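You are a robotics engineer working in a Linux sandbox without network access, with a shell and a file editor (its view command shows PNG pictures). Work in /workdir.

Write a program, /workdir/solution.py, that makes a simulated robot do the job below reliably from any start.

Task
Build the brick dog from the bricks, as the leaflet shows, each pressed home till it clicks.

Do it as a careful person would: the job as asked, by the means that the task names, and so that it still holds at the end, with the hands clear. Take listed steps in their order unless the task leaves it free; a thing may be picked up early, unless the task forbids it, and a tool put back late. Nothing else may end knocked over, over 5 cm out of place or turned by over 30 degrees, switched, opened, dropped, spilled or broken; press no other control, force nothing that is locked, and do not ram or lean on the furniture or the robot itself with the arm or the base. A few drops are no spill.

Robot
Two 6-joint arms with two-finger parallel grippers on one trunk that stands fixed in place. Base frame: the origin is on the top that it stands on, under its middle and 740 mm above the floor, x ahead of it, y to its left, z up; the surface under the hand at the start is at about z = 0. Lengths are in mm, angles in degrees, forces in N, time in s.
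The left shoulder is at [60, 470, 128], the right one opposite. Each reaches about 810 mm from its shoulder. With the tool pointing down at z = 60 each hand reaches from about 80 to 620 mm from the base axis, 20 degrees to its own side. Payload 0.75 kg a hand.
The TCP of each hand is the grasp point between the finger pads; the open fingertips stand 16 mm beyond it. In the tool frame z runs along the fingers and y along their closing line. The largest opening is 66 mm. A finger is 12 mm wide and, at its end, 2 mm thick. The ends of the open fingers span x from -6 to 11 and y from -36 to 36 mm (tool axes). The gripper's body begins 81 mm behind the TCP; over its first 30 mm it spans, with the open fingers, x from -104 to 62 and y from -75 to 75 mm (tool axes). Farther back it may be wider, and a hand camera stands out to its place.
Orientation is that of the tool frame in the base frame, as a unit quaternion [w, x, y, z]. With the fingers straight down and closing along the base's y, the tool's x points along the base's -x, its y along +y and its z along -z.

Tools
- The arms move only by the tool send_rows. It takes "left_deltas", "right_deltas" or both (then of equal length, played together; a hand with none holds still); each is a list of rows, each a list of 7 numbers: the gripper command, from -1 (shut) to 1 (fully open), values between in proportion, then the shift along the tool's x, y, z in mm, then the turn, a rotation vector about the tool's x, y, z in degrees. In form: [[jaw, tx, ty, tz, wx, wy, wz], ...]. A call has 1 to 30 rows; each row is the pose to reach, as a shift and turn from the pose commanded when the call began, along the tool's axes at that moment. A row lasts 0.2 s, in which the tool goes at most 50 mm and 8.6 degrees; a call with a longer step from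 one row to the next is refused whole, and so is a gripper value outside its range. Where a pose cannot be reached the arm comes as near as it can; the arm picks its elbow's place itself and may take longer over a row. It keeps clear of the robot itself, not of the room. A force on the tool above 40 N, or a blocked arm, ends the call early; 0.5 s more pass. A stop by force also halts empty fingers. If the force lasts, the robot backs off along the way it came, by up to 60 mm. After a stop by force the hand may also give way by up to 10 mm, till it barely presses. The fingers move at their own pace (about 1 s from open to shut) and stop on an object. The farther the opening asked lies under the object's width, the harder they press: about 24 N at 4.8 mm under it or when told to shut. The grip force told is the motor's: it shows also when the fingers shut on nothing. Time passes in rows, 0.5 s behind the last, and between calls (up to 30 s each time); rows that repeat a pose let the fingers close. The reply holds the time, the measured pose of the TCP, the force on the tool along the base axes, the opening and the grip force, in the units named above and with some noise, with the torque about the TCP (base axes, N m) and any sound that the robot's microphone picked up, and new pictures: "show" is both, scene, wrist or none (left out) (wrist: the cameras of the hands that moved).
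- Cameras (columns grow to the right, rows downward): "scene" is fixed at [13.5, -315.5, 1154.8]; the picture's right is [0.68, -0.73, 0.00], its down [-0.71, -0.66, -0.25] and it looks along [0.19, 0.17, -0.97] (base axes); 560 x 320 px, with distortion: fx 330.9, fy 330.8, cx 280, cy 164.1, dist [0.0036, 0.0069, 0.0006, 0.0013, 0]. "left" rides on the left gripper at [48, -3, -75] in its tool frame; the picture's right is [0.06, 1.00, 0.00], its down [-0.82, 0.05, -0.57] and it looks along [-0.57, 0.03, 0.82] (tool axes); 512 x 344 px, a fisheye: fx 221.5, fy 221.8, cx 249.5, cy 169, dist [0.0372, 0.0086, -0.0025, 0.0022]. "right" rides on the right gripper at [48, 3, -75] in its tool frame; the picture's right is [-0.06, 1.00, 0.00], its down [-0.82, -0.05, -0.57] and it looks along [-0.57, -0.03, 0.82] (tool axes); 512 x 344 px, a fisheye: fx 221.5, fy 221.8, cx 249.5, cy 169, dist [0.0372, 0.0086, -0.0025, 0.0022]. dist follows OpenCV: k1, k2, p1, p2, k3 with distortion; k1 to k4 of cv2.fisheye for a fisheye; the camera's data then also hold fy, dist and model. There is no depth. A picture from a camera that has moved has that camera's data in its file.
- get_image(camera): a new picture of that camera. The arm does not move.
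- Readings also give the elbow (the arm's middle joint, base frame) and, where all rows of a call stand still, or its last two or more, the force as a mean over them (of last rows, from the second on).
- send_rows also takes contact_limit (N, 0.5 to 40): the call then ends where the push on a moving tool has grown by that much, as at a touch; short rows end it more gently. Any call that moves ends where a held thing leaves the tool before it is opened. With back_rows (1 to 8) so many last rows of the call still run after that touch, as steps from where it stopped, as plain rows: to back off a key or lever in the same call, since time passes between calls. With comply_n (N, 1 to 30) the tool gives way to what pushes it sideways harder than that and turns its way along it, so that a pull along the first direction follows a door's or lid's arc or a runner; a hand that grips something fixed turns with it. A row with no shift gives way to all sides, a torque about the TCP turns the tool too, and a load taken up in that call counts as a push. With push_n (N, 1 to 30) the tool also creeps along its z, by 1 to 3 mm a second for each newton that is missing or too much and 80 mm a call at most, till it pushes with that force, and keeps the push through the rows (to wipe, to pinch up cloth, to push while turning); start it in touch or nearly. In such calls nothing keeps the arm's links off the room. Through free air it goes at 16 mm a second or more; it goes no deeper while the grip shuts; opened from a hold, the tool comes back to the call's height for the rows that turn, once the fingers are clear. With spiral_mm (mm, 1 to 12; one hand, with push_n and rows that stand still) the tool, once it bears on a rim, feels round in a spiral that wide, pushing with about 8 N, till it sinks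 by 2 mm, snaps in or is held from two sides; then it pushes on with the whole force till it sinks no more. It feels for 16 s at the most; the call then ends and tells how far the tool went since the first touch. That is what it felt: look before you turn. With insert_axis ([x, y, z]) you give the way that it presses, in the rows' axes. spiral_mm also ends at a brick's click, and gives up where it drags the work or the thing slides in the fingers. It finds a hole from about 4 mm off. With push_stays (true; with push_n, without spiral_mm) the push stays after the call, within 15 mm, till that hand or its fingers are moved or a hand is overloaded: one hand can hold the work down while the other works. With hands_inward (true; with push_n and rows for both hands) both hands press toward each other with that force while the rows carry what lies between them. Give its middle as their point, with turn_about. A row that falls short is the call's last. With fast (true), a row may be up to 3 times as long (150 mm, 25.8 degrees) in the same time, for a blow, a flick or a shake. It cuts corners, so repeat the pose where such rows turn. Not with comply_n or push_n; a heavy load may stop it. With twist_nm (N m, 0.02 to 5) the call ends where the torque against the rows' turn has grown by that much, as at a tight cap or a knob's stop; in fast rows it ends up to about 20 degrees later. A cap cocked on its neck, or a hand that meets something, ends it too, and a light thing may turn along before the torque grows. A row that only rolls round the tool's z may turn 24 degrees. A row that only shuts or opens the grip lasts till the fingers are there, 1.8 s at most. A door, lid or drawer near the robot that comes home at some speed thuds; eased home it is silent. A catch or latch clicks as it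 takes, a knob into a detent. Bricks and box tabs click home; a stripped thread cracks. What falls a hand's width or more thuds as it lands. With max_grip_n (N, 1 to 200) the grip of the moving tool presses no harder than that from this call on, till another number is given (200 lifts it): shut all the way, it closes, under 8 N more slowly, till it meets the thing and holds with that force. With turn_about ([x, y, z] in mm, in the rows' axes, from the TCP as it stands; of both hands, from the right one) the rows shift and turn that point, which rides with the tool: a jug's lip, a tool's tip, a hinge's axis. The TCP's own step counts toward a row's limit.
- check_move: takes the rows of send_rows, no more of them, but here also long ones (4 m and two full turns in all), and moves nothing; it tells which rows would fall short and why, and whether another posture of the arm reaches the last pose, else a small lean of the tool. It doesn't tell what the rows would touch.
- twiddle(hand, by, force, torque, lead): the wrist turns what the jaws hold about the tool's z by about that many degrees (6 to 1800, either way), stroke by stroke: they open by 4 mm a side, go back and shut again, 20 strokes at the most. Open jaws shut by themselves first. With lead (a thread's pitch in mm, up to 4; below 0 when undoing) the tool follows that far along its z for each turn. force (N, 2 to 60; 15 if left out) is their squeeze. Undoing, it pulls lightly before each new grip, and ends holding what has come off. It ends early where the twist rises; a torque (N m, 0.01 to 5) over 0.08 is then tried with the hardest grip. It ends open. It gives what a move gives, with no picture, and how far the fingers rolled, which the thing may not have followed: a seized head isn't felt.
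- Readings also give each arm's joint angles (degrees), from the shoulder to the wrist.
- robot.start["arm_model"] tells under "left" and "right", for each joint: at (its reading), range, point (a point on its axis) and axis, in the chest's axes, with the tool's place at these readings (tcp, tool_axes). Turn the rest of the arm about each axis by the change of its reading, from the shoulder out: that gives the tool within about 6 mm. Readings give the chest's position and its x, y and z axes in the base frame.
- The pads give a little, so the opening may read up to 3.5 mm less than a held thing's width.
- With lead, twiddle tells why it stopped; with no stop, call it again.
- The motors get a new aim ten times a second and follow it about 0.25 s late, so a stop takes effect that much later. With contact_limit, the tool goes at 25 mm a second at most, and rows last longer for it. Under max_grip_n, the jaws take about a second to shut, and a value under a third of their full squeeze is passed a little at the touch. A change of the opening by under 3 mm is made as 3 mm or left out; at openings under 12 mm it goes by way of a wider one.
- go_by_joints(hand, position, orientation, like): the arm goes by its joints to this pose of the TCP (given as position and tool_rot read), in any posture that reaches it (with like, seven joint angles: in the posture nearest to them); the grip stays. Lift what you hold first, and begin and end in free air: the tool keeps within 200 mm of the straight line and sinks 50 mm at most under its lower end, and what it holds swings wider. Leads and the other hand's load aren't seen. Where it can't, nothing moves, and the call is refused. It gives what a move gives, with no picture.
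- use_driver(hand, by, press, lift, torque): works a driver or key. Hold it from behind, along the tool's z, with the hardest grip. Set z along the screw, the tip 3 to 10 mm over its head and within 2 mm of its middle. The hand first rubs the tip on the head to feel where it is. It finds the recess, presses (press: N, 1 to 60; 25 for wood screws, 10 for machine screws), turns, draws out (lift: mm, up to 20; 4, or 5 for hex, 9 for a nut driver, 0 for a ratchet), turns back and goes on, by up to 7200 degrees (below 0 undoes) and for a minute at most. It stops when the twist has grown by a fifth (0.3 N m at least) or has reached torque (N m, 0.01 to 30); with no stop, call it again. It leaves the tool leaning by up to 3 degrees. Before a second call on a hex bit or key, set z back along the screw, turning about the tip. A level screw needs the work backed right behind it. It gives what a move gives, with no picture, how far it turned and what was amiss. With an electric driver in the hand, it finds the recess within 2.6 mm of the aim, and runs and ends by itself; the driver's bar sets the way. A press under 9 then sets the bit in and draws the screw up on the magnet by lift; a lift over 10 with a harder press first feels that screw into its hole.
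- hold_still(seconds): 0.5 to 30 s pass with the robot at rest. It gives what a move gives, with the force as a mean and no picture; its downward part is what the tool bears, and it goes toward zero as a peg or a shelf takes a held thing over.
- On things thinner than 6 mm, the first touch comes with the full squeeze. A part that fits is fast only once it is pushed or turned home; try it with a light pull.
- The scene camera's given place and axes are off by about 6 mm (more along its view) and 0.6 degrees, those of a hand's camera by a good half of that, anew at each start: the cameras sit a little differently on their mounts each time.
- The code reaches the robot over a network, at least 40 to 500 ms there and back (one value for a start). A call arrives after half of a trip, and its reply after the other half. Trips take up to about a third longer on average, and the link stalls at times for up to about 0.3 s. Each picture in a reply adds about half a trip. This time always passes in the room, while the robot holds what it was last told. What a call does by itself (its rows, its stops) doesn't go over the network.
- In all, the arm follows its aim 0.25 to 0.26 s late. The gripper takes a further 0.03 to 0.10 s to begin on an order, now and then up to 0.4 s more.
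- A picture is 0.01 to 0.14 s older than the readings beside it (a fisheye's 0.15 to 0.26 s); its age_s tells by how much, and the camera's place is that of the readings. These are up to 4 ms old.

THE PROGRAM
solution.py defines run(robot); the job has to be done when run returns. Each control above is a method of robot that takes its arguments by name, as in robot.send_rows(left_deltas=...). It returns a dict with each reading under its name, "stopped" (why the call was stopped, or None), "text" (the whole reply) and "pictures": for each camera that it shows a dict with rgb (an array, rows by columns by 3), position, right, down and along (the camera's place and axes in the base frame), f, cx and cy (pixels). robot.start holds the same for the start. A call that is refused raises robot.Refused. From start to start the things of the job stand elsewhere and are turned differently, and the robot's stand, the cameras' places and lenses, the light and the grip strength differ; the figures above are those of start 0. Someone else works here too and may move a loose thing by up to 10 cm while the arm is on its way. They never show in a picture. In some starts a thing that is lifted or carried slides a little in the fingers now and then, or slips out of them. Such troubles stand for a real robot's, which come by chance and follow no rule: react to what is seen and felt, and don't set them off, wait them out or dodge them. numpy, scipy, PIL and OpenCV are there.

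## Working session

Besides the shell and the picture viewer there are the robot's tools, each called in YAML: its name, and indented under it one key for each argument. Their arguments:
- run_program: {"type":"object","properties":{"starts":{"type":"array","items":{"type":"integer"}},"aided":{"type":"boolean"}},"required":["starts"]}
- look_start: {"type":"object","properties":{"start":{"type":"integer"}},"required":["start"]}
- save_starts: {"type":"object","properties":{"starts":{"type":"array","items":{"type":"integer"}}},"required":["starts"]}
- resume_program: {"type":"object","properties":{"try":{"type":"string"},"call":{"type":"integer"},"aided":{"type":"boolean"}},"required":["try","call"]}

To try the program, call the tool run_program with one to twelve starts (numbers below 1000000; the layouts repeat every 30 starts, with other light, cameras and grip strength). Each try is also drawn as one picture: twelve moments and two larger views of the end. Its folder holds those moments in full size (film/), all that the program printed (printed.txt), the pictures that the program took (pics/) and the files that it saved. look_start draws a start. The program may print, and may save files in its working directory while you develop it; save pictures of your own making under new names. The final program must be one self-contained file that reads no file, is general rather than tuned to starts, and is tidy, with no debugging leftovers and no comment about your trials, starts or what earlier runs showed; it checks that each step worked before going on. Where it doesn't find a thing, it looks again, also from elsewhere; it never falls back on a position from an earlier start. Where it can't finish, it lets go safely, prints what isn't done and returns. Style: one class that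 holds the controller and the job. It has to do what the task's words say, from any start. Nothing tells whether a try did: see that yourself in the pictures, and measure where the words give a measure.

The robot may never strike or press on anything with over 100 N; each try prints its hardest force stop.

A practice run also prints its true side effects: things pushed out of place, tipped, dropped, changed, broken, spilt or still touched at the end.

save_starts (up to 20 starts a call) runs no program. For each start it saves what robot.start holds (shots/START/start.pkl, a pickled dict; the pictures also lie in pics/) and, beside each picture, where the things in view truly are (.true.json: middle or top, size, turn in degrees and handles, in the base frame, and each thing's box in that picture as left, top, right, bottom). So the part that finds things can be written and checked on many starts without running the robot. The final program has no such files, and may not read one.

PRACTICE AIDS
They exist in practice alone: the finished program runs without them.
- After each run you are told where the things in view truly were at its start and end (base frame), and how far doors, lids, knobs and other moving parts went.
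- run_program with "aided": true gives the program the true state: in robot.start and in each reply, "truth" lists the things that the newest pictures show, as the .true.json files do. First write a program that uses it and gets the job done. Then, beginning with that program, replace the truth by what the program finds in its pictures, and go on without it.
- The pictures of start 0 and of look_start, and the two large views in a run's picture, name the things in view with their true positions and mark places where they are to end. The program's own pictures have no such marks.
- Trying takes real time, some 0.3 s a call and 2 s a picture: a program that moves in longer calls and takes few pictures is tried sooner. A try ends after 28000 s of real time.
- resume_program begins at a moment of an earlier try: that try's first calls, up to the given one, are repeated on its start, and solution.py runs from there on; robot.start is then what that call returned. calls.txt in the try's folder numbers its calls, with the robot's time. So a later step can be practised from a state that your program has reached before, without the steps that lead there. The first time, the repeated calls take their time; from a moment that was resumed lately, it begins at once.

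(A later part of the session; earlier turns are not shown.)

```bash
cd /workdir; cat src/j1.py | sed -n 1,330p
```

```text
    # Searching

    def survey(self):
        """Looks over the whole table with both hands."""
        views, self.surveys = [], self.surveys + 1
        if self.surveys > MOST_SURVEYS:
            raise Defeat('a piece is nowhere to be seen')
        for arm in self.arms[::-1]:
            for row, y in enumerate(SURVEY_ROWS[arm.hand]):
                for x, pitch in SURVEY_VIEWS[::-1 if row % 2 else 1]:
                    self.travel(arm, self.reach(arm, down(x, y, 230, 0) @ pose(rotation=turn(y=-pitch))))
                    views.append((self.scan(arm), arm.q))
        for view, q in views:
            view.camera = self.tool(view.arm, q) @ view.arm.mount
        self.feet = list(sheet_feet([view for view, _ in views]))
        self.walls = wall_solids(*table_corner([view for view, _ in views]))
        self.loose = [t for t in self.loose if t.askew or distances(self.fixtures(), apply(self.place_of(t), UP[None] * 6)).min() > 0]

    def viewpoints(self, centre, heights, twist, arms):
        """Arms and their joints with the hand free over a point."""
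        solids = self.obstacles()
        for arm, height, offset in product(arms, heights, (0, 45, -45, 90, -90, 135, -135, 180)):
            bearing = np.degrees(np.arctan2(*(centre - arm.chain.shoulder)[1::-1]))
            try:
                q = self.reach(arm, down(*centre[:2], height, bearing + offset + twist) @ pose((-10, 0, 0)), pivot=centre)
            except Setback:
                continue
            if clearance(solids, self.tool(arm, q), self.load_points(arm)) > 12 and self.allowed(arm, self.tool(arm, q)):
                yield arm, q

    def look_at(self, centre, heights, twist=0, arms=None):
        """Takes a hand over a point and scans from there. Returns the view, or None if no hand gets there."""
        arms = arms or sorted(self.arms, key=lambda arm: np.linalg.norm(centre - arm.chain.shoulder))
        for arm, q in islice(self.viewpoints(centre, heights, twist, arms), 3):
            try:
                self.travel(arm, q)
                return self.scan(arm)
            except Setback:
                self.withdraw(arm)
        return None

    def find(self, kind):
        """Loose bricks of a kind. Looks closer, and then everywhere again, as long as there is none."""
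        def promise(thing):
            spare = sum(other.known and other.kind == thing.kind for other in self.loose) > needed.count(thing.kind)
            doubt = thing.known * (3 if spare else -3 * thing.detail ** 2) - 2.5 * thing.looks
            return doubt - thing.misfits.get(kind, 5 if thing.misfits else 3.5) - self.gap_to(thing, middle) / 300
        needed, middle = [step.kind for step in self.steps[len(self.dog.parts) - 1:]], self.place_of(self.dog)[:3, 3]
        for least in (-6, -9):
            for _ in range(25):
                found = [thing for thing in self.loose if thing.known and thing.kind == kind]
                if found:
                    return found
                doubtful = max((thing for thing in self.loose if family(thing.kind) == family(kind)), key=promise, default=None)
                if doubtful is None or promise(doubtful) < least:
                    break
                doubtful.looks += 1
                self.look_at(self.place_of(doubtful)[:3, 3], (105, 140, 180, 230), 100 * (doubtful.looks - 1))
            if least == -6:
                self.survey()
        self.note_fall(kind, middle, [])
        raise Setback('the %s stands nowhere on the table' % kind)

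    def find_dog(self, arms=None):
        self.dog_seen = False
        for twist in (0, 120, 240) if self.dog else ():
            if not self.dog_seen:
                self.look_at(self.place_of(self.dog)[:3, 3], (230, 260), twist, arms)
        if not self.dog_seen:
            self.survey()
        if not self.dog_seen:
            raise Setback('the plate is not to be found')

    def note_fall(self, kind, point, others=None, places=()):
        """Notes that a brick lies somewhere near a point, perhaps at one of the places, and which things are not it."""
        others = [thing for thing in self.loose if thing.known] if others is None else others
        self.fallen = Record(kind=kind, point=point * [1, 1, 0], others=others, places=places, ruled_out=[])

    def lose(self, arm):
        self.note_fall(arm.held.kind, self.tool(arm)[:3, 3])
        arm.held = None

    def spot_fallen(self, view, near, radius):
        """Guesses for the fallen brick among the patches of its colour that nothing else accounts for."""
        kind, dog, guesses = self.fallen.kind, self.place_of(self.dog), []
        others = [thing for thing in self.loose if any(thing is other for other in self.fallen.others)]
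        hulls = [apply(self.pose_of(thing), hull_points(thing.kind)) for thing in others]
        view.covered = cv2.dilate(self.hidden(view.arm, view, self.dog.parts[1:]) | shadow_mask(view, hulls), np.ones((5, 5)))
        view.covers = self.covers(view.arm, inverse(view.camera))
        view.covers += [(shape(thing.kind), self.pose_of(thing)) for thing in others if self.gap_to(thing, near) < 100]
        props = self.fixtures()[1:] + [body for thing in others + [self.dog] for body in self.solids_of(thing)]
        for blob in blobs(view, view.covered, self.foot(), sorted({family(kind), (shape(kind).colour,)})):
            centre = blob.point
            if (blob.area < 150 or blob.cut > 0.6 or blob.shares[shape(kind).colour] < 0.12 or not self.may_be_brick(view, centre)
                    or np.linalg.norm((centre - near)[:2]) > radius):
                continue
            levels = {0.0} | {place[2, 3] + s.height + STUD_HEIGHT for s, place in self.dog.parts if distances(
                part_solids(s, dog @ place), on_level(view, blob.centre, place[2, 3] + s.height + 10)).min() < 18}
            may_lean = len(levels) > 1 or distances(props, centre[None]).min() < shape(kind).half.max() + 8
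            rival = max((g.fit.match for g in identify(view, blob, view.covers, (5, 5, 2, 1, 1, 5)) if g.kind != kind), default=0)
            guesses += [g for g in fallen_guesses(view, blob, kind, sorted(levels), may_lean) if g.fit.match > rival - 0.03]
        return guesses

    def confirm(self, guess):
        """Looks at a guess from close by and from three sides. Returns the pose that the pictures bear out best."""
        middle, views, guesses = middle_of(guess), [], [guess]
        for twist in (0, 120, 240):
            view = self.look_at(middle, middle[2] + np.array([85, 115, 150, 190]), twist)
            if view:
                views.append(view)
                guesses += self.spot_fallen(view, middle, 50)
        guesses.sort(key=lambda other: -agreement(views, other))
        guesses = guesses[:1] + [refined(views, other) for other in [guess] + guesses[:15] if views]
        return max(guesses, key=lambda other: agreement(views, other))

    def suspects(self):
        """Guesses for the fallen brick: its likely places, then what shows from high up, near the fall first."""
        point = self.fallen.point
        yield from (Record(kind=self.fallen.kind, place=place, leans=False) for place in self.fallen.places)
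        spots = [np.array([x, y, 0.0]) for x in (130, 290, 450, 600) for y in range(-540, 400, 180)]
        for count, spot in enumerate([point] * 3 + sorted(spots, key=lambda spot: np.linalg.norm(spot - point))):
            view = self.look_at(spot, (170, 200, 230, 260), 120 * count * (count < 3))
            guesses = [g for g in self.spot_fallen(view, spot, 300) if g.fit.match > 0.33] if view else []
            yield from sorted(guesses, key=lambda g: np.linalg.norm(middle_of(g) - point) / 100 - g.score)

    def hunt(self):
        """Finds the brick that fell, however it has come to lie. If no guess is sure, the best one will do."""
        ruled_out, best = self.fallen.ruled_out, Record(worth=2.4, place=None)
        for guess in self.suspects():
            if all(np.linalg.norm((middle_of(guess) - point) * [1, 1, 0.5]) > 25 for point in ruled_out):
                best = max(best, self.confirm(guess), key=lambda other: other.worth)
                ruled_out.append(middle_of(guess))
                if best.worth > 4 and best.match > 0.44:
                    break
        if best.place is None:
            raise Defeat('the %s is nowhere to be seen' % self.fallen.kind)
        self.adopt(best)

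    def adopt(self, guess):
        """Enters the fallen brick as found, on the table or wherever it lies."""
        others, self.fallen, step = self.fallen.others, None, self.next_step()
        self.loose = [thing for thing in self.loose if any(thing is other for other in others)
                      or family(thing.kind) != family(guess.kind) or self.gap_to(thing, middle_of(guess)) > 30]
        site = self.place_of(self.dog) @ step.site
        gaps = [inverse(site @ flat(0, 0, 0, yaw)) @ guess.place for yaw in range(0, 360, symmetry(step.kind))]
        if guess.kind == step.kind and any(is_engaged(lying_of(step.kind, site, gap), 0.3) and gap[2, 3] > -4 for gap in gaps):
            self.dog.parts.append((shape(step.kind), step.site))
            step.is_on = True
            return
        thing = self.new_thing(guess.kind, guess.place)
        thing.known, thing.detail, thing.votes, thing.others = True, 1.0, {guess.kind: 10.0}, others
        if guess.place[2, 2] < 0.997 or guess.place[2, 3] > 5:
            self.set_askew(thing, guess.place)
        self.loose.append(thing)

    # Planning

    def strain(self, arm, tool, width, solids):
        """How awkward it is to come down to a pose of the hand; infinite if it can't be done."""
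        high = self.joints_for(arm, raised(tool, 27))
        q = None if high is None else self.joints_for(arm, tool, high)
        room = -1 if q is None else clearance(solids, raised(tool, 2), hand_points(width + 8))
        if room < 0.5:
            return np.inf
        stretch = np.linalg.norm(apply(tool, -WRIST * UP) - arm.chain.shoulder)
        return max(0, 4.5 - room) + (max(0, stretch - 560) / 22) ** 2 + (max(0, 230 - stretch) / 40) ** 2 + (abs(q[5]) / 165) ** 4

    def best_site(self, arm, step, held, width, solids):
        """The step's site, turned by the piece's symmetry to suit the hand's pose in the piece's frame."""
        sites = [step.site @ flat(0, 0, 0, yaw) for yaw in range(0, 360, symmetry(step.kind))]
        options = [(self.strain(arm, self.place_of(self.dog) @ site @ held, width, solids), site) for site in sites]
        return min(options, key=lambda option: option[0])

    def is_approachable(self, arm, tool, solids):
        high = self.over(arm, tool, 80)
        return clearance(solids, high, hand_points(OPENING)) > 0 and self.allowed(arm, tool, (0, 30, 55, 80))

    def best_pick(self, thing, solids, step=None, limit=np.inf, place=None):
        """The easiest grasp of a brick, or of it at another place; with a step, one that also sets it there."""
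        best, banned = None, thing.banned if place is None else set()
        place = self.pose_of(thing) if place is None else place
        for way, arm in product(grasps(thing.kind) if place[2, 2] > 0.8 else righting_grasps(thing.kind, tuple(place[2, :3])), self.arms):
            if way.cost >= limit or (step and not way.level) or (arm.hand, way.key) in banned:
                continue
            cost = way.cost + 20 * (place @ way.tool)[2, 1] ** 2 + self.strain(arm, place @ way.tool, way.span, solids)
            if step and cost < limit:
                cost += self.best_site(arm, step, way.held, way.width, solids)[0]
            if cost < limit and not self.is_approachable(arm, place @ way.tool, solids):
                banned.add((arm.hand, way.key))
            elif cost < limit:
                best, limit = Record(thing=thing, arm=arm, way=way, cost=cost), cost
        return best

    def easiest(self, step, solids):
        """What the step costs with the best of all grasps."""
        best = np.inf
        for way, arm in product(grasps(step.kind), self.arms):
            if way.level and way.cost < best:
                best = min(best, way.cost + self.best_site(arm, step, way.held, way.width, solids)[0])
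        return best

    def allowance(self, step, solids):
        """What the step may cost before it is better to put the brick down and take it anew."""
        return self.easiest(step, solids) + DETOUR * (1 + step.relays)

    def plan_pick(self, things, step=None):
        for goal in (step, None) if step else (None,):
            limit = self.allowance(goal, self.obstacles()) if goal else np.inf
            plans = [self.best_pick(thing, self.obstacles(thing), goal, limit) for thing in things]
            if any(plans):
                return min(filter(None, plans), key=lambda plan: plan.cost)
        thing = min(things, key=lambda thing: thing.looks)
        thing.banned, thing.looks = set(), thing.looks + 1
        for other in self.neighbours(thing) if thing.looks > 1 else ():
            plan = self.best_pick(other, self.obstacles(other))
            if plan:
                return plan
        self.look_at(self.place_of(thing)[:3, 3], (140, 180, 230), 50 * thing.looks)
        raise Setback('there is no way to grasp the %s' % thing.kind)

    def neighbours(self, thing):
        """The bricks that may be in the fingers' way, the nearest first."""
        def gap(other):
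            return distances(self.solids_of(other), apply(self.pose_of(thing), brick_points(thing.kind))).min()
        return sorted((other for other in self.loose if other.known and other is not thing and gap(other) < 25), key=gap)

    def free_place(self, arm, step, lie):
        """A place on the table where this arm can put its brick and one arm can take it on to its step."""
        thing, now = arm.held, self.obstacles()
        then = self.obstacles(later=self.steps[len(self.dog.parts) - 1:step.number])
        limit, best = self.allowance(step, then), None
        spots = np.array([(x, y, 5.0) for x in range(90, 440, 20) for y in range(-480, 180, 20)])
        spans = np.array([np.linalg.norm((spots - other.chain.shoulder)[:, :2], axis=1) for other in self.arms])
        site = apply(self.place_of(self.dog), step.site[:3, 3])
        builder = min(self.arms, key=lambda other: np.linalg.norm(site - other.chain.shoulder))
        far = spans[[other is arm or other is builder for other in self.arms]].max(0)
        room = np.minimum(distances([s for s in then if s is not TABLE], spots).min(0), 70 if lie is UPRIGHT else 100)
        worth = room - np.maximum(far - 480, 0) * 0.4 - np.linalg.norm(spots - self.tool(arm)[:3, 3], axis=1) * 0.03
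        worth -= 1000 * ((room < 30) | (spans.min(0) < 235) | (np.linalg.norm(spots, axis=1) < 130))
        for rank, k in enumerate(np.argsort(-worth)[:80]):
            for yaw in range(0, 360, 30):
                place, bound = flat(*spots[k, :2], 0, yaw), best.cost if best else np.inf
                points = apply(place @ lie, brick_points(thing.kind))
                if (k, yaw) in thing.banned or distances([s for s in now if s is not TABLE], points).min() < 14:
                    continue
                cost = self.strain(arm, place @ lie @ inverse(arm.grip), thing.width, now)
                if cost < bound and lie is UPRIGHT and limit < np.inf:
                    plan = self.best_pick(thing, then, step, min(bound - cost, limit), place)
                    cost += plan.cost if plan else limit + 10
                if cost < bound:
                    best = Record(place=place, cost=cost, key=(k, yaw))
            if best and best.cost < limit - DETOUR + 1.5 + 0.5 * rank:
                break
        if best is None:
            raise Setback('there is no free place on the table')
        thing.banned.add(best.key)
        return best.place

    # Fine moves

    def shake_in(self, arm, target, show=False):
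        """Comes to rest at a pose. The joints stick, so they are shaken less and less, and their lead is learnt."""
        goal = self.reach(arm, target, arm.q)
        path = joint_path(arm.chain, arm.command, goal + arm.lead, 6)
        if not self.play(arm, path + [goal + arm.lead + (-1) ** k * (1 - k / 10) * DITHER for k in range(11)], show):
            raise Setback('a move was stopped')
        arm.lead += 0.6 * (goal - arm.q)
        return pose_gap(target, self.tool(arm))

    def settle(self, arm, target, tolerance, tries=4):
        return any((np.abs(self.shake_in(arm, target)[:3]) < tolerance).all() for _ in range(tries))

    def set_jaw(self, arm, width):
        arm.jaw = jaw_for(width)
        self.play(arm, [arm.command] * 2)

    def roomy_opening(self, tool, width, solids):
        room = {extra: clearance(solids, raised(tool, 3), hand_points(width + extra)) for extra in (8, 11, 14, 17)}
        return width + max(room, key=lambda extra: min(room[extra], extra / 2))

    def lift(self, arm, height, show=False, first=25 * UP):
        """Raises the hand, beginning with the shift given."""
        poses = pose(first) @ self.tool(arm), self.over(arm, pose(first * [1, 1, 0]) @ self.tool(arm), height)
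        self.follow(arm, [self.reach(arm, T, arm.q) for T in poses], 9, show)

    def withdraw(self, arm):
        """Gets the hand up into free air after something went wrong."""
        if arm.held and arm.width < arm.held.width - 6:
            self.lose(arm)
        here, higher = (clearance(self.obstacles(), raised(self.tool(arm), z), self.load_points(arm)) for z in (0, 40))
        if self.tool(arm)[2, 3] < 220 and (here < min(15, higher - 2) or not arm.exact):
            self.lift(arm, 40)
        if not arm.held:
            arm.jaw = 1.0

    def press(self, arm, above, first, most, gently=False):
        """Pushes straight down on a brick that stands so far above its seat, harder step by step, then eases off.
        Ends at a sound, where something gives way, or at a force: the first until the studs are in, then the most.
        Gently, the steps are smaller and the studs must be well in."""
        start, sounds, force = self.tool(arm), self.clicks + self.pops, 0
        for _ in range(20):
            force = max(force, arm.push)
            depth = start[2, 3] - self.tool(arm)[2, 3]
            goal = self.joints_for(arm, raised(start, -depth), arm.q)
            limit = most if above - depth < (1.5 if gently else 3.4) else first
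            if self.clicks + self.pops > sounds or goal is None or depth > above + (0.6 if gently else 2) or arm.push > limit:
                break
            torque = -forward(arm.chain, arm.q)[1][2] * 180 / np.pi * (2.5 if gently else 5)
            if not self.play(arm, [arm.command + torque / STIFFNESS + 0.5 * (goal - arm.q)]):
                break
        pressed = arm.q
        self.play(arm, joint_path(arm.chain, arm.command, pressed + resting_lead(arm.chain, pressed), 8) or [arm.command])
        arm.exact &= not self.has_strayed(arm, pressed) and max(force, arm.push) < 35
        return force

    def touch_down(self, arm, target, beside=(0, 0)):
        """Lands on a pose: all joints but the shoulder are shaken to their last angles just above it, coming from
        so far beside it, until they are right; then the shoulder alone lowers the hand."""
        goal = self.joints_for(arm, target, arm.q)
        if goal is None:
            raise Setback('the site is out of reach')
        J = forward(arm.chain, goal)[1]
        rise, swing = np.eye(6)[1] / J[2, 1], np.linalg.pinv(J[:2] * [1, 0, 0, 0, 1, 0], 0.1) @ beside
        lead = resting_lead(arm.chain, goal, -1)
        for count in range(8):
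            path = [goal + HOVER * rise + lead + (1 - k / 10) * ((-1) ** k * DITHER + swing) for k in range(11)]
            if not self.play(arm, joint_path(arm.chain, arm.command, path[0], 4)[:-1] + path):
                raise Setback('a move was stopped')
            height = J[2] @ (arm.q - goal)
            miss = arm.q - goal - height * rise
```

```bash
cd /workdir; cat src/j1.py | sed -n 330,665p
```

```text
            miss = arm.q - goal - height * rise
            if np.linalg.norm(J[:2] @ miss) < 0.45 + 0.04 * count:
                break
            lead -= miss * [1, 0, 1, 1, 1, 1] / (count + 1.5)
        landed = arm.command - (height + HOVER) / 2 * rise + [0, 0.25, 0, 0, 0, 0]
        self.play(arm, list(np.linspace(arm.command, landed, 7)[1:]), show=True)

    # Handling

    def approach(self, plan):
        """Brings the hand over the brick in two looks. Returns whether the brick is still where the plan had it."""
        arm, thing, kind = plan.arm, plan.thing, plan.thing.kind
        for height in (80, 50):
            before = self.pose_of(thing)
            self.travel(arm, self.reach(arm, self.over(arm, before @ plan.way.tool, height), pivot=before[:3, 3]))
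            view = self.scan(arm)
            if not any(thing is other for other in self.loose) or thing.kind != kind:
                return False
            if not thing.fresh and not self.sight(arm, view, thing, 2.0):
                self.doubt(thing)
                return False
            if np.abs(to_twist(inverse(before) @ self.pose_of(thing))).max() > 12:
                return False
        return True

    def doubt(self, thing):
        thing.known, thing.votes = False, {}
        if thing.askew:
            self.forget(thing)
            self.note_fall(thing.kind, self.place_of(thing)[:3, 3], thing.others)

    def pick(self, things, step=None):
        """Goes to the best of the bricks and takes it. Returns the arm, or None if the close look changed the plan."""
        def above(height):
            return self.over(arm, self.pose_of(thing) @ way.tool, height)
        plan = self.plan_pick(things, step)
        arm, thing, way = plan.arm, plan.thing, plan.way
        thing.banned.add((arm.hand, way.key))
        if not self.approach(plan):
            thing.banned.discard((arm.hand, way.key))
            return None
        solids, thin = self.obstacles(thing), apply(above(0), TIP)[2] < PLATE
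        if self.strain(arm, above(0), way.span, solids) == np.inf:
            return None
        opening = self.roomy_opening(above(0), way.span, solids)
        arm.jaw = jaw_for(opening)
        top = apply(self.pose_of(thing), hull_points(thing.kind))[:, 2].max() - apply(above(0), TIP)[2]
        self.follow(arm, [self.reach(arm, above(max(top, 16) + 11), arm.q)], 12)
        self.shake_in(arm, above(top + 6.5), show=True)
        before = self.pose_of(thing)
        if not self.sight(arm, self.look(arm), thing) or np.abs(to_twist(inverse(before) @ self.pose_of(thing))).max() > 4 + 4 * thing.askew:
            raise Setback('the %s is not under the fingers' % thing.kind)
        if not self.settle(arm, above(0), (2, 2, 0.8 if thin else 1.5)) and abs(pose_gap(above(0), self.tool(arm))[2]) > 3:
            raise Setback('the fingers do not get down beside the %s' % thing.kind)
        slid = (inverse(self.tool(arm)) @ self.pose_of(thing) - inverse(way.tool))[:3, 3] * [1, 0, 1]
        arm.grip = pose(slid) @ inverse(way.held)
        self.set_jaw(arm, 0)
        if abs(arm.width - way.width + 1) > 4:
            self.set_jaw(arm, opening)
            raise Setback('the fingers missed the %s' % thing.kind)
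        self.forget(thing)
        arm.held, thing.width, thing.match, thing.failures = thing, way.width, 0.6, 0
        thing.askew, thing.parts = False, [(shape(thing.kind), UPRIGHT)]
        points, solids = self.load_points(arm), [s for s in solids if s is not TABLE]
        shifts = [np.array([*radius * direction, 4]) for radius in (3, 6) for direction in COMPASS[::2]]
        self.lift(arm, 30, True, max([4 * UP] + shifts, key=lambda s: min(clearance(solids, pose(s) @ self.tool(arm), points), 4)))
        self.check_grip(arm, self.look(arm))
        return arm

    def release(self, arm, solids, first=25 * UP):
        opening, arm.held = self.roomy_opening(self.tool(arm), arm.held.width, solids), None
        self.set_jaw(arm, opening)
        self.lift(arm, 40, first=first)
        arm.jaw = 1.0

    def put_down(self, arm, step):
        """Puts the held brick on the table, as near upright as can be."""
        def above(height):
            return raised(place @ lie @ inverse(arm.grip), height)
        thing = arm.held
        lie = best_release(thing.kind, arm.grip, thing.width, max(45, 81 - int(12 * thing.failures))).lie
        place = self.free_place(arm, step, lie)
        self.travel(arm, self.reach(arm, above(45)))
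        self.check_grip(arm, self.scan(arm))
        solids = self.obstacles()
        if self.strain(arm, above(1), thing.width, solids) == np.inf:
            raise Setback('the place on the table is not free')
        self.follow(arm, [self.reach(arm, above(12), arm.q)], 12)
        self.settle(arm, above(0), (5, 5, 1.5), 3)
        if lie is UPRIGHT and thing.match > 0.35:
            self.set_place(thing, self.tool(arm) @ arm.grip, 2.0)
            thing.banned = set()
            self.loose.append(thing)
        else:
            self.note_fall(thing.kind, place[:3, 3])
        self.release(arm, solids, 25 * UP if lie is UPRIGHT else -35 * self.tool(arm)[:3, 2])

    def take_stock(self, arm, site, looseness=1.0):
        """Sees the dog and the held brick in one picture. Returns how the brick lies from its site."""
        view = self.look(arm)
        self.check_grip(arm, view)
        self.dog_seen = self.spot_dog(arm, view, looseness)
        return lying_of(arm.held.kind, site, inverse(self.dog.seen @ site) @ self.tool(arm) @ arm.grip)

    def over_site(self, arm, site, height, shift=(0, 0)):
        return self.dog.seen @ pose((*shift, height)) @ site @ inverse(arm.grip)

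    def can_set(self, arm, site):
        return is_level(arm.grip) and self.strain(arm, self.over_site(arm, site, 0), arm.held.width, self.obstacles()) < np.inf

    def bring(self, arm, step, site):
        """Brings the held brick close over its site in three looks. Returns whether the plan still holds."""
        for height in (55, 30, 15):
            if height > 15:
                self.dog.seen = self.place_of(self.dog)
                self.travel(arm, self.reach(arm, self.over_site(arm, site, height, 3 * step.away)))
            elif not self.can_set(arm, site):
                arm.held.failures += 1
                return False
            else:
                if step.away.any():
                    self.shake_in(arm, self.over_site(arm, site, 29, 4 * step.away))
                self.follow(arm, [self.reach(arm, self.over_site(arm, site, height, 4 * step.away), arm.q)], 5, show=True)
            before = self.dog.seen
            self.take_stock(arm, site, 0.1 if height > 15 else 1.0)
            if not self.dog_seen:
                raise Setback('the plate is not where it was')
            if np.abs(to_twist(inverse(before) @ self.dog.seen)).max() > 12:
                return False
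        return True

    def seat(self, arm, step, site, lying, clicks, clung):
        """Presses the landed brick if its studs may be in. Returns whether it can be let go.
        An ear that sits on the studs' tops would lever the head off under a hard push."""
        for doubt in (0.8, 0):
            if self.clicks > clicks or not self.is_firm() or not is_engaged(lying, doubt + clung):
                break
            first = 14 if step.overhangs else 29 if is_engaged(lying, clung) else 16
            force = self.press(arm, lying.above + clung, first, 29, step.overhangs)
            lying = lying if self.clicks > clicks else self.take_stock(arm, site)
            if force > (14 if step.overhangs else 26) or lying.above < 1:
                break
        return self.clicks > clicks or clung > 1 or (is_engaged(lying) and lying.above < step.sunk + clung)

    def attach(self, arm, step, site):
        """Sets the held brick on its studs, presses it and lets go. Where it lands on the studs' tops, it lifts it
        and tries again; where the plate then clings to it and comes up too, it sets both down and presses anew."""
        clicks, bias, clung = self.clicks, np.zeros(2), 0
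        for attempt in range(10):
            if not clung:
                if attempt > 7 or not self.is_firm() or (attempt and not self.can_set(arm, site)):
                    break
                aim = 0.7 * COMPASS[7 * attempt % 24] * (attempt > 3) - 0.6 * step.away - bias
                self.touch_down(arm, self.over_site(arm, site, STUD_HEIGHT, aim), self.dog.seen[:2, :2] @ step.away * 3)
            lying = self.take_stock(arm, site)
            if lying.above < STUD_HEIGHT + 1:
                bias = np.clip(bias + 0.3 * lying.shift, -1, 1)
            if self.seat(arm, step, site, lying, clicks, clung):
                solids = self.obstacles()
                self.dog.parts.append((shape(step.kind), step.site))
                return self.release(arm, solids)
            landed = arm.q
            self.follow(arm, [self.reach(arm, self.over_site(arm, site, 15, 3 * step.away), arm.q)], 5, show=True)
            self.take_stock(arm, site)
            clung = 0 if self.dog_seen else clung + 1
            if clung:
                self.follow(arm, [landed], 3, show=True)
        arm.held.failures += 2
        raise Setback('the %s does not find its studs' % step.kind)

    def standing(self, arm, step):
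        """How the piece of a step lies on the dog, or None if it isn't there."""
        view = self.look(arm)
        self.dog_seen = self.spot_dog(arm, view, 1.0)
        if not self.dog_seen:
            raise Setback('the plate is not where it was')
        T = inverse(view.camera) @ self.dog.seen @ step.site
        covers = finger_covers(inverse(arm.mount @ T), arm.width)
        covers += [(s, inverse(step.site) @ place) for s, place in self.dog.parts[1:] if place is not step.site]
        fits = [fit_edges(view, T @ pose(shift), [(shape(step.kind), UPRIGHT)], covers, (2, 2, 3, 2, 2, 2))
                for shift in ((0, 0, 0), (0, 0, 3), (2, 0, 0), (-2, 0, 0), (0, 2, 0), (0, -2, 0))]
        fit = max(fits, key=lambda fit: fit.match)
        _, share = colour_share(view, fit.T, step.kind, covers, [shape(step.kind).colour])
        return lying_of(step.kind, step.site, inverse(T) @ fit.T) if fit.match > 0.33 and share > 0.4 else None

    def push_home(self):
        """Pushes with the fingertips on the last piece, which has not clicked, or on the head after its joint has popped.
        A piece that stands flush after several hard pushes is home, though its click was not heard."""
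        def cost(option):
            arm, tool = option
            return self.strain(arm, raised(self.place_of(self.dog) @ tool, 3), opening - 8, solids) - 40 * (-1 - tool[2, 2])
        step = self.steps[len(self.dog.parts) - 2]
        necks = [other for other in self.steps[:step.number + 1] if other.on_neck]
        pushed = necks[-1] if necks and self.pops and self.pushes % 2 == 0 else step
        (tools, opening), solids = pushing_poses(pushed), self.obstacles()
        arm, tool = min(product(self.arms, tools), key=cost)
        self.travel(arm, self.reach(arm, raised(self.place_of(self.dog) @ tool, 30)))
        lying, before = self.standing(arm, pushed), self.place_of(self.dog)
        engaged = lying and (is_engaged(lying, 5) if self.pops else is_engaged(lying, 1 - self.pushes / 2) and lying.aside < 2)
        if pushed is step and not engaged and not step.is_on:
            self.dog.parts.pop()
            last = before @ step.site @ (lying.gap if lying else pose(STUD_HEIGHT * UP))
            self.note_fall(step.kind, last[:3, 3], places=[last])
            raise Setback('the %s has come off again' % step.kind)
        arm.jaw = jaw_for(opening)
        target, above = self.dog.seen @ tool, max(lying.above, 0) if lying else 1.0
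        self.follow(arm, [self.reach(arm, raised(target, 15), arm.q)], 5)
        self.touch_down(arm, raised(target, above))
        if not self.is_firm():
            self.press(arm, above + 1, 38, 38)
        self.pushes, step.is_on = self.pushes + 1, False
        if lying and lying.above < 0.8 and lying.aside < 1.2 and self.pushes > (4 if self.pops else 2):
            self.joints = step.number + 1
        self.lift(arm, 30)
        arm.jaw = 1.0

    # The job

    def make_room(self, step):
        """Moves aside a brick that would be too hard to grasp once the dog beside it has grown. Returns whether it did."""
        for thing in self.loose:
            uses = [later for later in self.steps[step.number + 1:] if thing.known and later.kind == thing.kind]
            if not uses or thing.looks > 5 or self.gap_to(thing, self.place_of(self.dog)[:3, 3]) > 200:
                continue
            now, then = (self.best_pick(thing, self.obstacles(thing, self.steps[step.number:end]))
                         for end in (step.number, min(step.number + 1, uses[-1].number)))
            if now and (then is None or then.cost > now.cost + 3):
                thing.looks += 2
                arm = self.pick([thing])
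                if arm:
                    self.put_down(arm, uses[-1])
                return True
        return False

    def deliver(self, arm, step):
        """Builds the held brick in if it is the step's and the grip suits, or else puts it down."""
        thing, solids = arm.held, self.obstacles()
        thing.failures += 2 * (thing.match < 0.35)
        if thing.kind == step.kind and thing.failures < 2 and is_level(arm.grip) and self.is_firm():
            cost, site = self.best_site(arm, step, inverse(arm.grip), thing.width, solids)
            if cost < self.allowance(step, solids) + 1:
                if self.bring(arm, step, site):
                    self.attach(arm, step, site)
                return
        self.put_down(arm, next((later for later in self.steps[step.number:] if later.kind == thing.kind), step))
        step.relays += thing.kind == step.kind

    def next_step(self):
        return self.steps[min(len(self.dog.parts), len(self.steps)) - 1]

    def advance(self):
        """Does the next thing that the job needs."""
        if self.is_firm():
            self.joints, self.pops, self.pushes = len(self.dog.parts) - 1, 0, 0
        step, arm = self.next_step(), next((arm for arm in self.arms if arm.held), None)
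        askew = [thing for thing in self.loose if thing.askew]
        if not self.dog_seen:
            self.find_dog(arm and [arm])
        elif arm:
            self.deliver(arm, step)
        elif self.fallen:
            self.hunt()
        elif not self.is_firm():
            self.push_home()
        elif askew:
            self.pick(askew, step if askew[0].kind == step.kind else None)
        elif not self.make_room(step):
            self.pick(self.find(step.kind), step)

    def choose_direction(self):
        """The plate is the same either way round: the dog faces the way that is easier to build."""
        totals = []
        for _ in range(2):
            self.state[self.dog.slots[2]] += 180
            totals.append(sum(min(20, self.easiest(step, self.obstacles(later=self.steps[:step.number]))) for step in self.steps))
        self.state[self.dog.slots[2]] += 180 * (totals[0] < totals[1])

    def persist(self, action, finished, what):
        """Repeats an action until something holds, getting the hands clear after each setback."""
        troubled = False
        for _ in range(MOST_ATTEMPTS):
            try:
                for arm in self.arms if troubled else ():
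                    self.withdraw(arm)
                if finished():
                    return
                troubled = False
                action()
            except (Setback, self.robot.Refused) as trouble:
                self.report(trouble)
                troubled = True
                for thing in filter(None, (arm.held for arm in self.arms)):
                    thing.failures += 0.5
        if not finished():
            raise Defeat('gave up on ' + what)

    def is_firm(self):
        return self.joints >= len(self.dog.parts) - 1

    def is_done(self, step):
        return len(self.dog.parts) > step.number + 1 and self.is_firm()

    def build(self):
        self.persist(self.find_dog, lambda: self.dog_seen, 'finding the plate')
        self.choose_direction()
        for step in self.steps:
            self.persist(self.advance, lambda: self.is_done(step), 'the ' + step.kind)

    def clear_away(self):
        """Puts down what a hand still holds and parks both arms."""
        for arm in self.arms:
            self.withdraw(arm)
            if arm.held:
                self.put_down(arm, self.next_step())
        for arm in self.arms:
            self.park(arm)

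    def report(self, trouble):
        print('Trying again:', trouble)

    def work(self):
        try:
            self.build()
            print('The dog is built, and every piece has been pressed home.')
        except Defeat as defeat:
            missing = self.steps[min(self.joints, len(self.dog.parts) - 1) if self.dog else 0:]
            print('Not finished: %s. Not on yet: %s.' % (defeat, ', '.join(step.kind for step in missing)))
        try:
            self.persist(self.clear_away, lambda: all(arm.parked for arm in self.arms), 'parking the arms')
        except Defeat as defeat:
            print('Not finished: %s.' % defeat)
```

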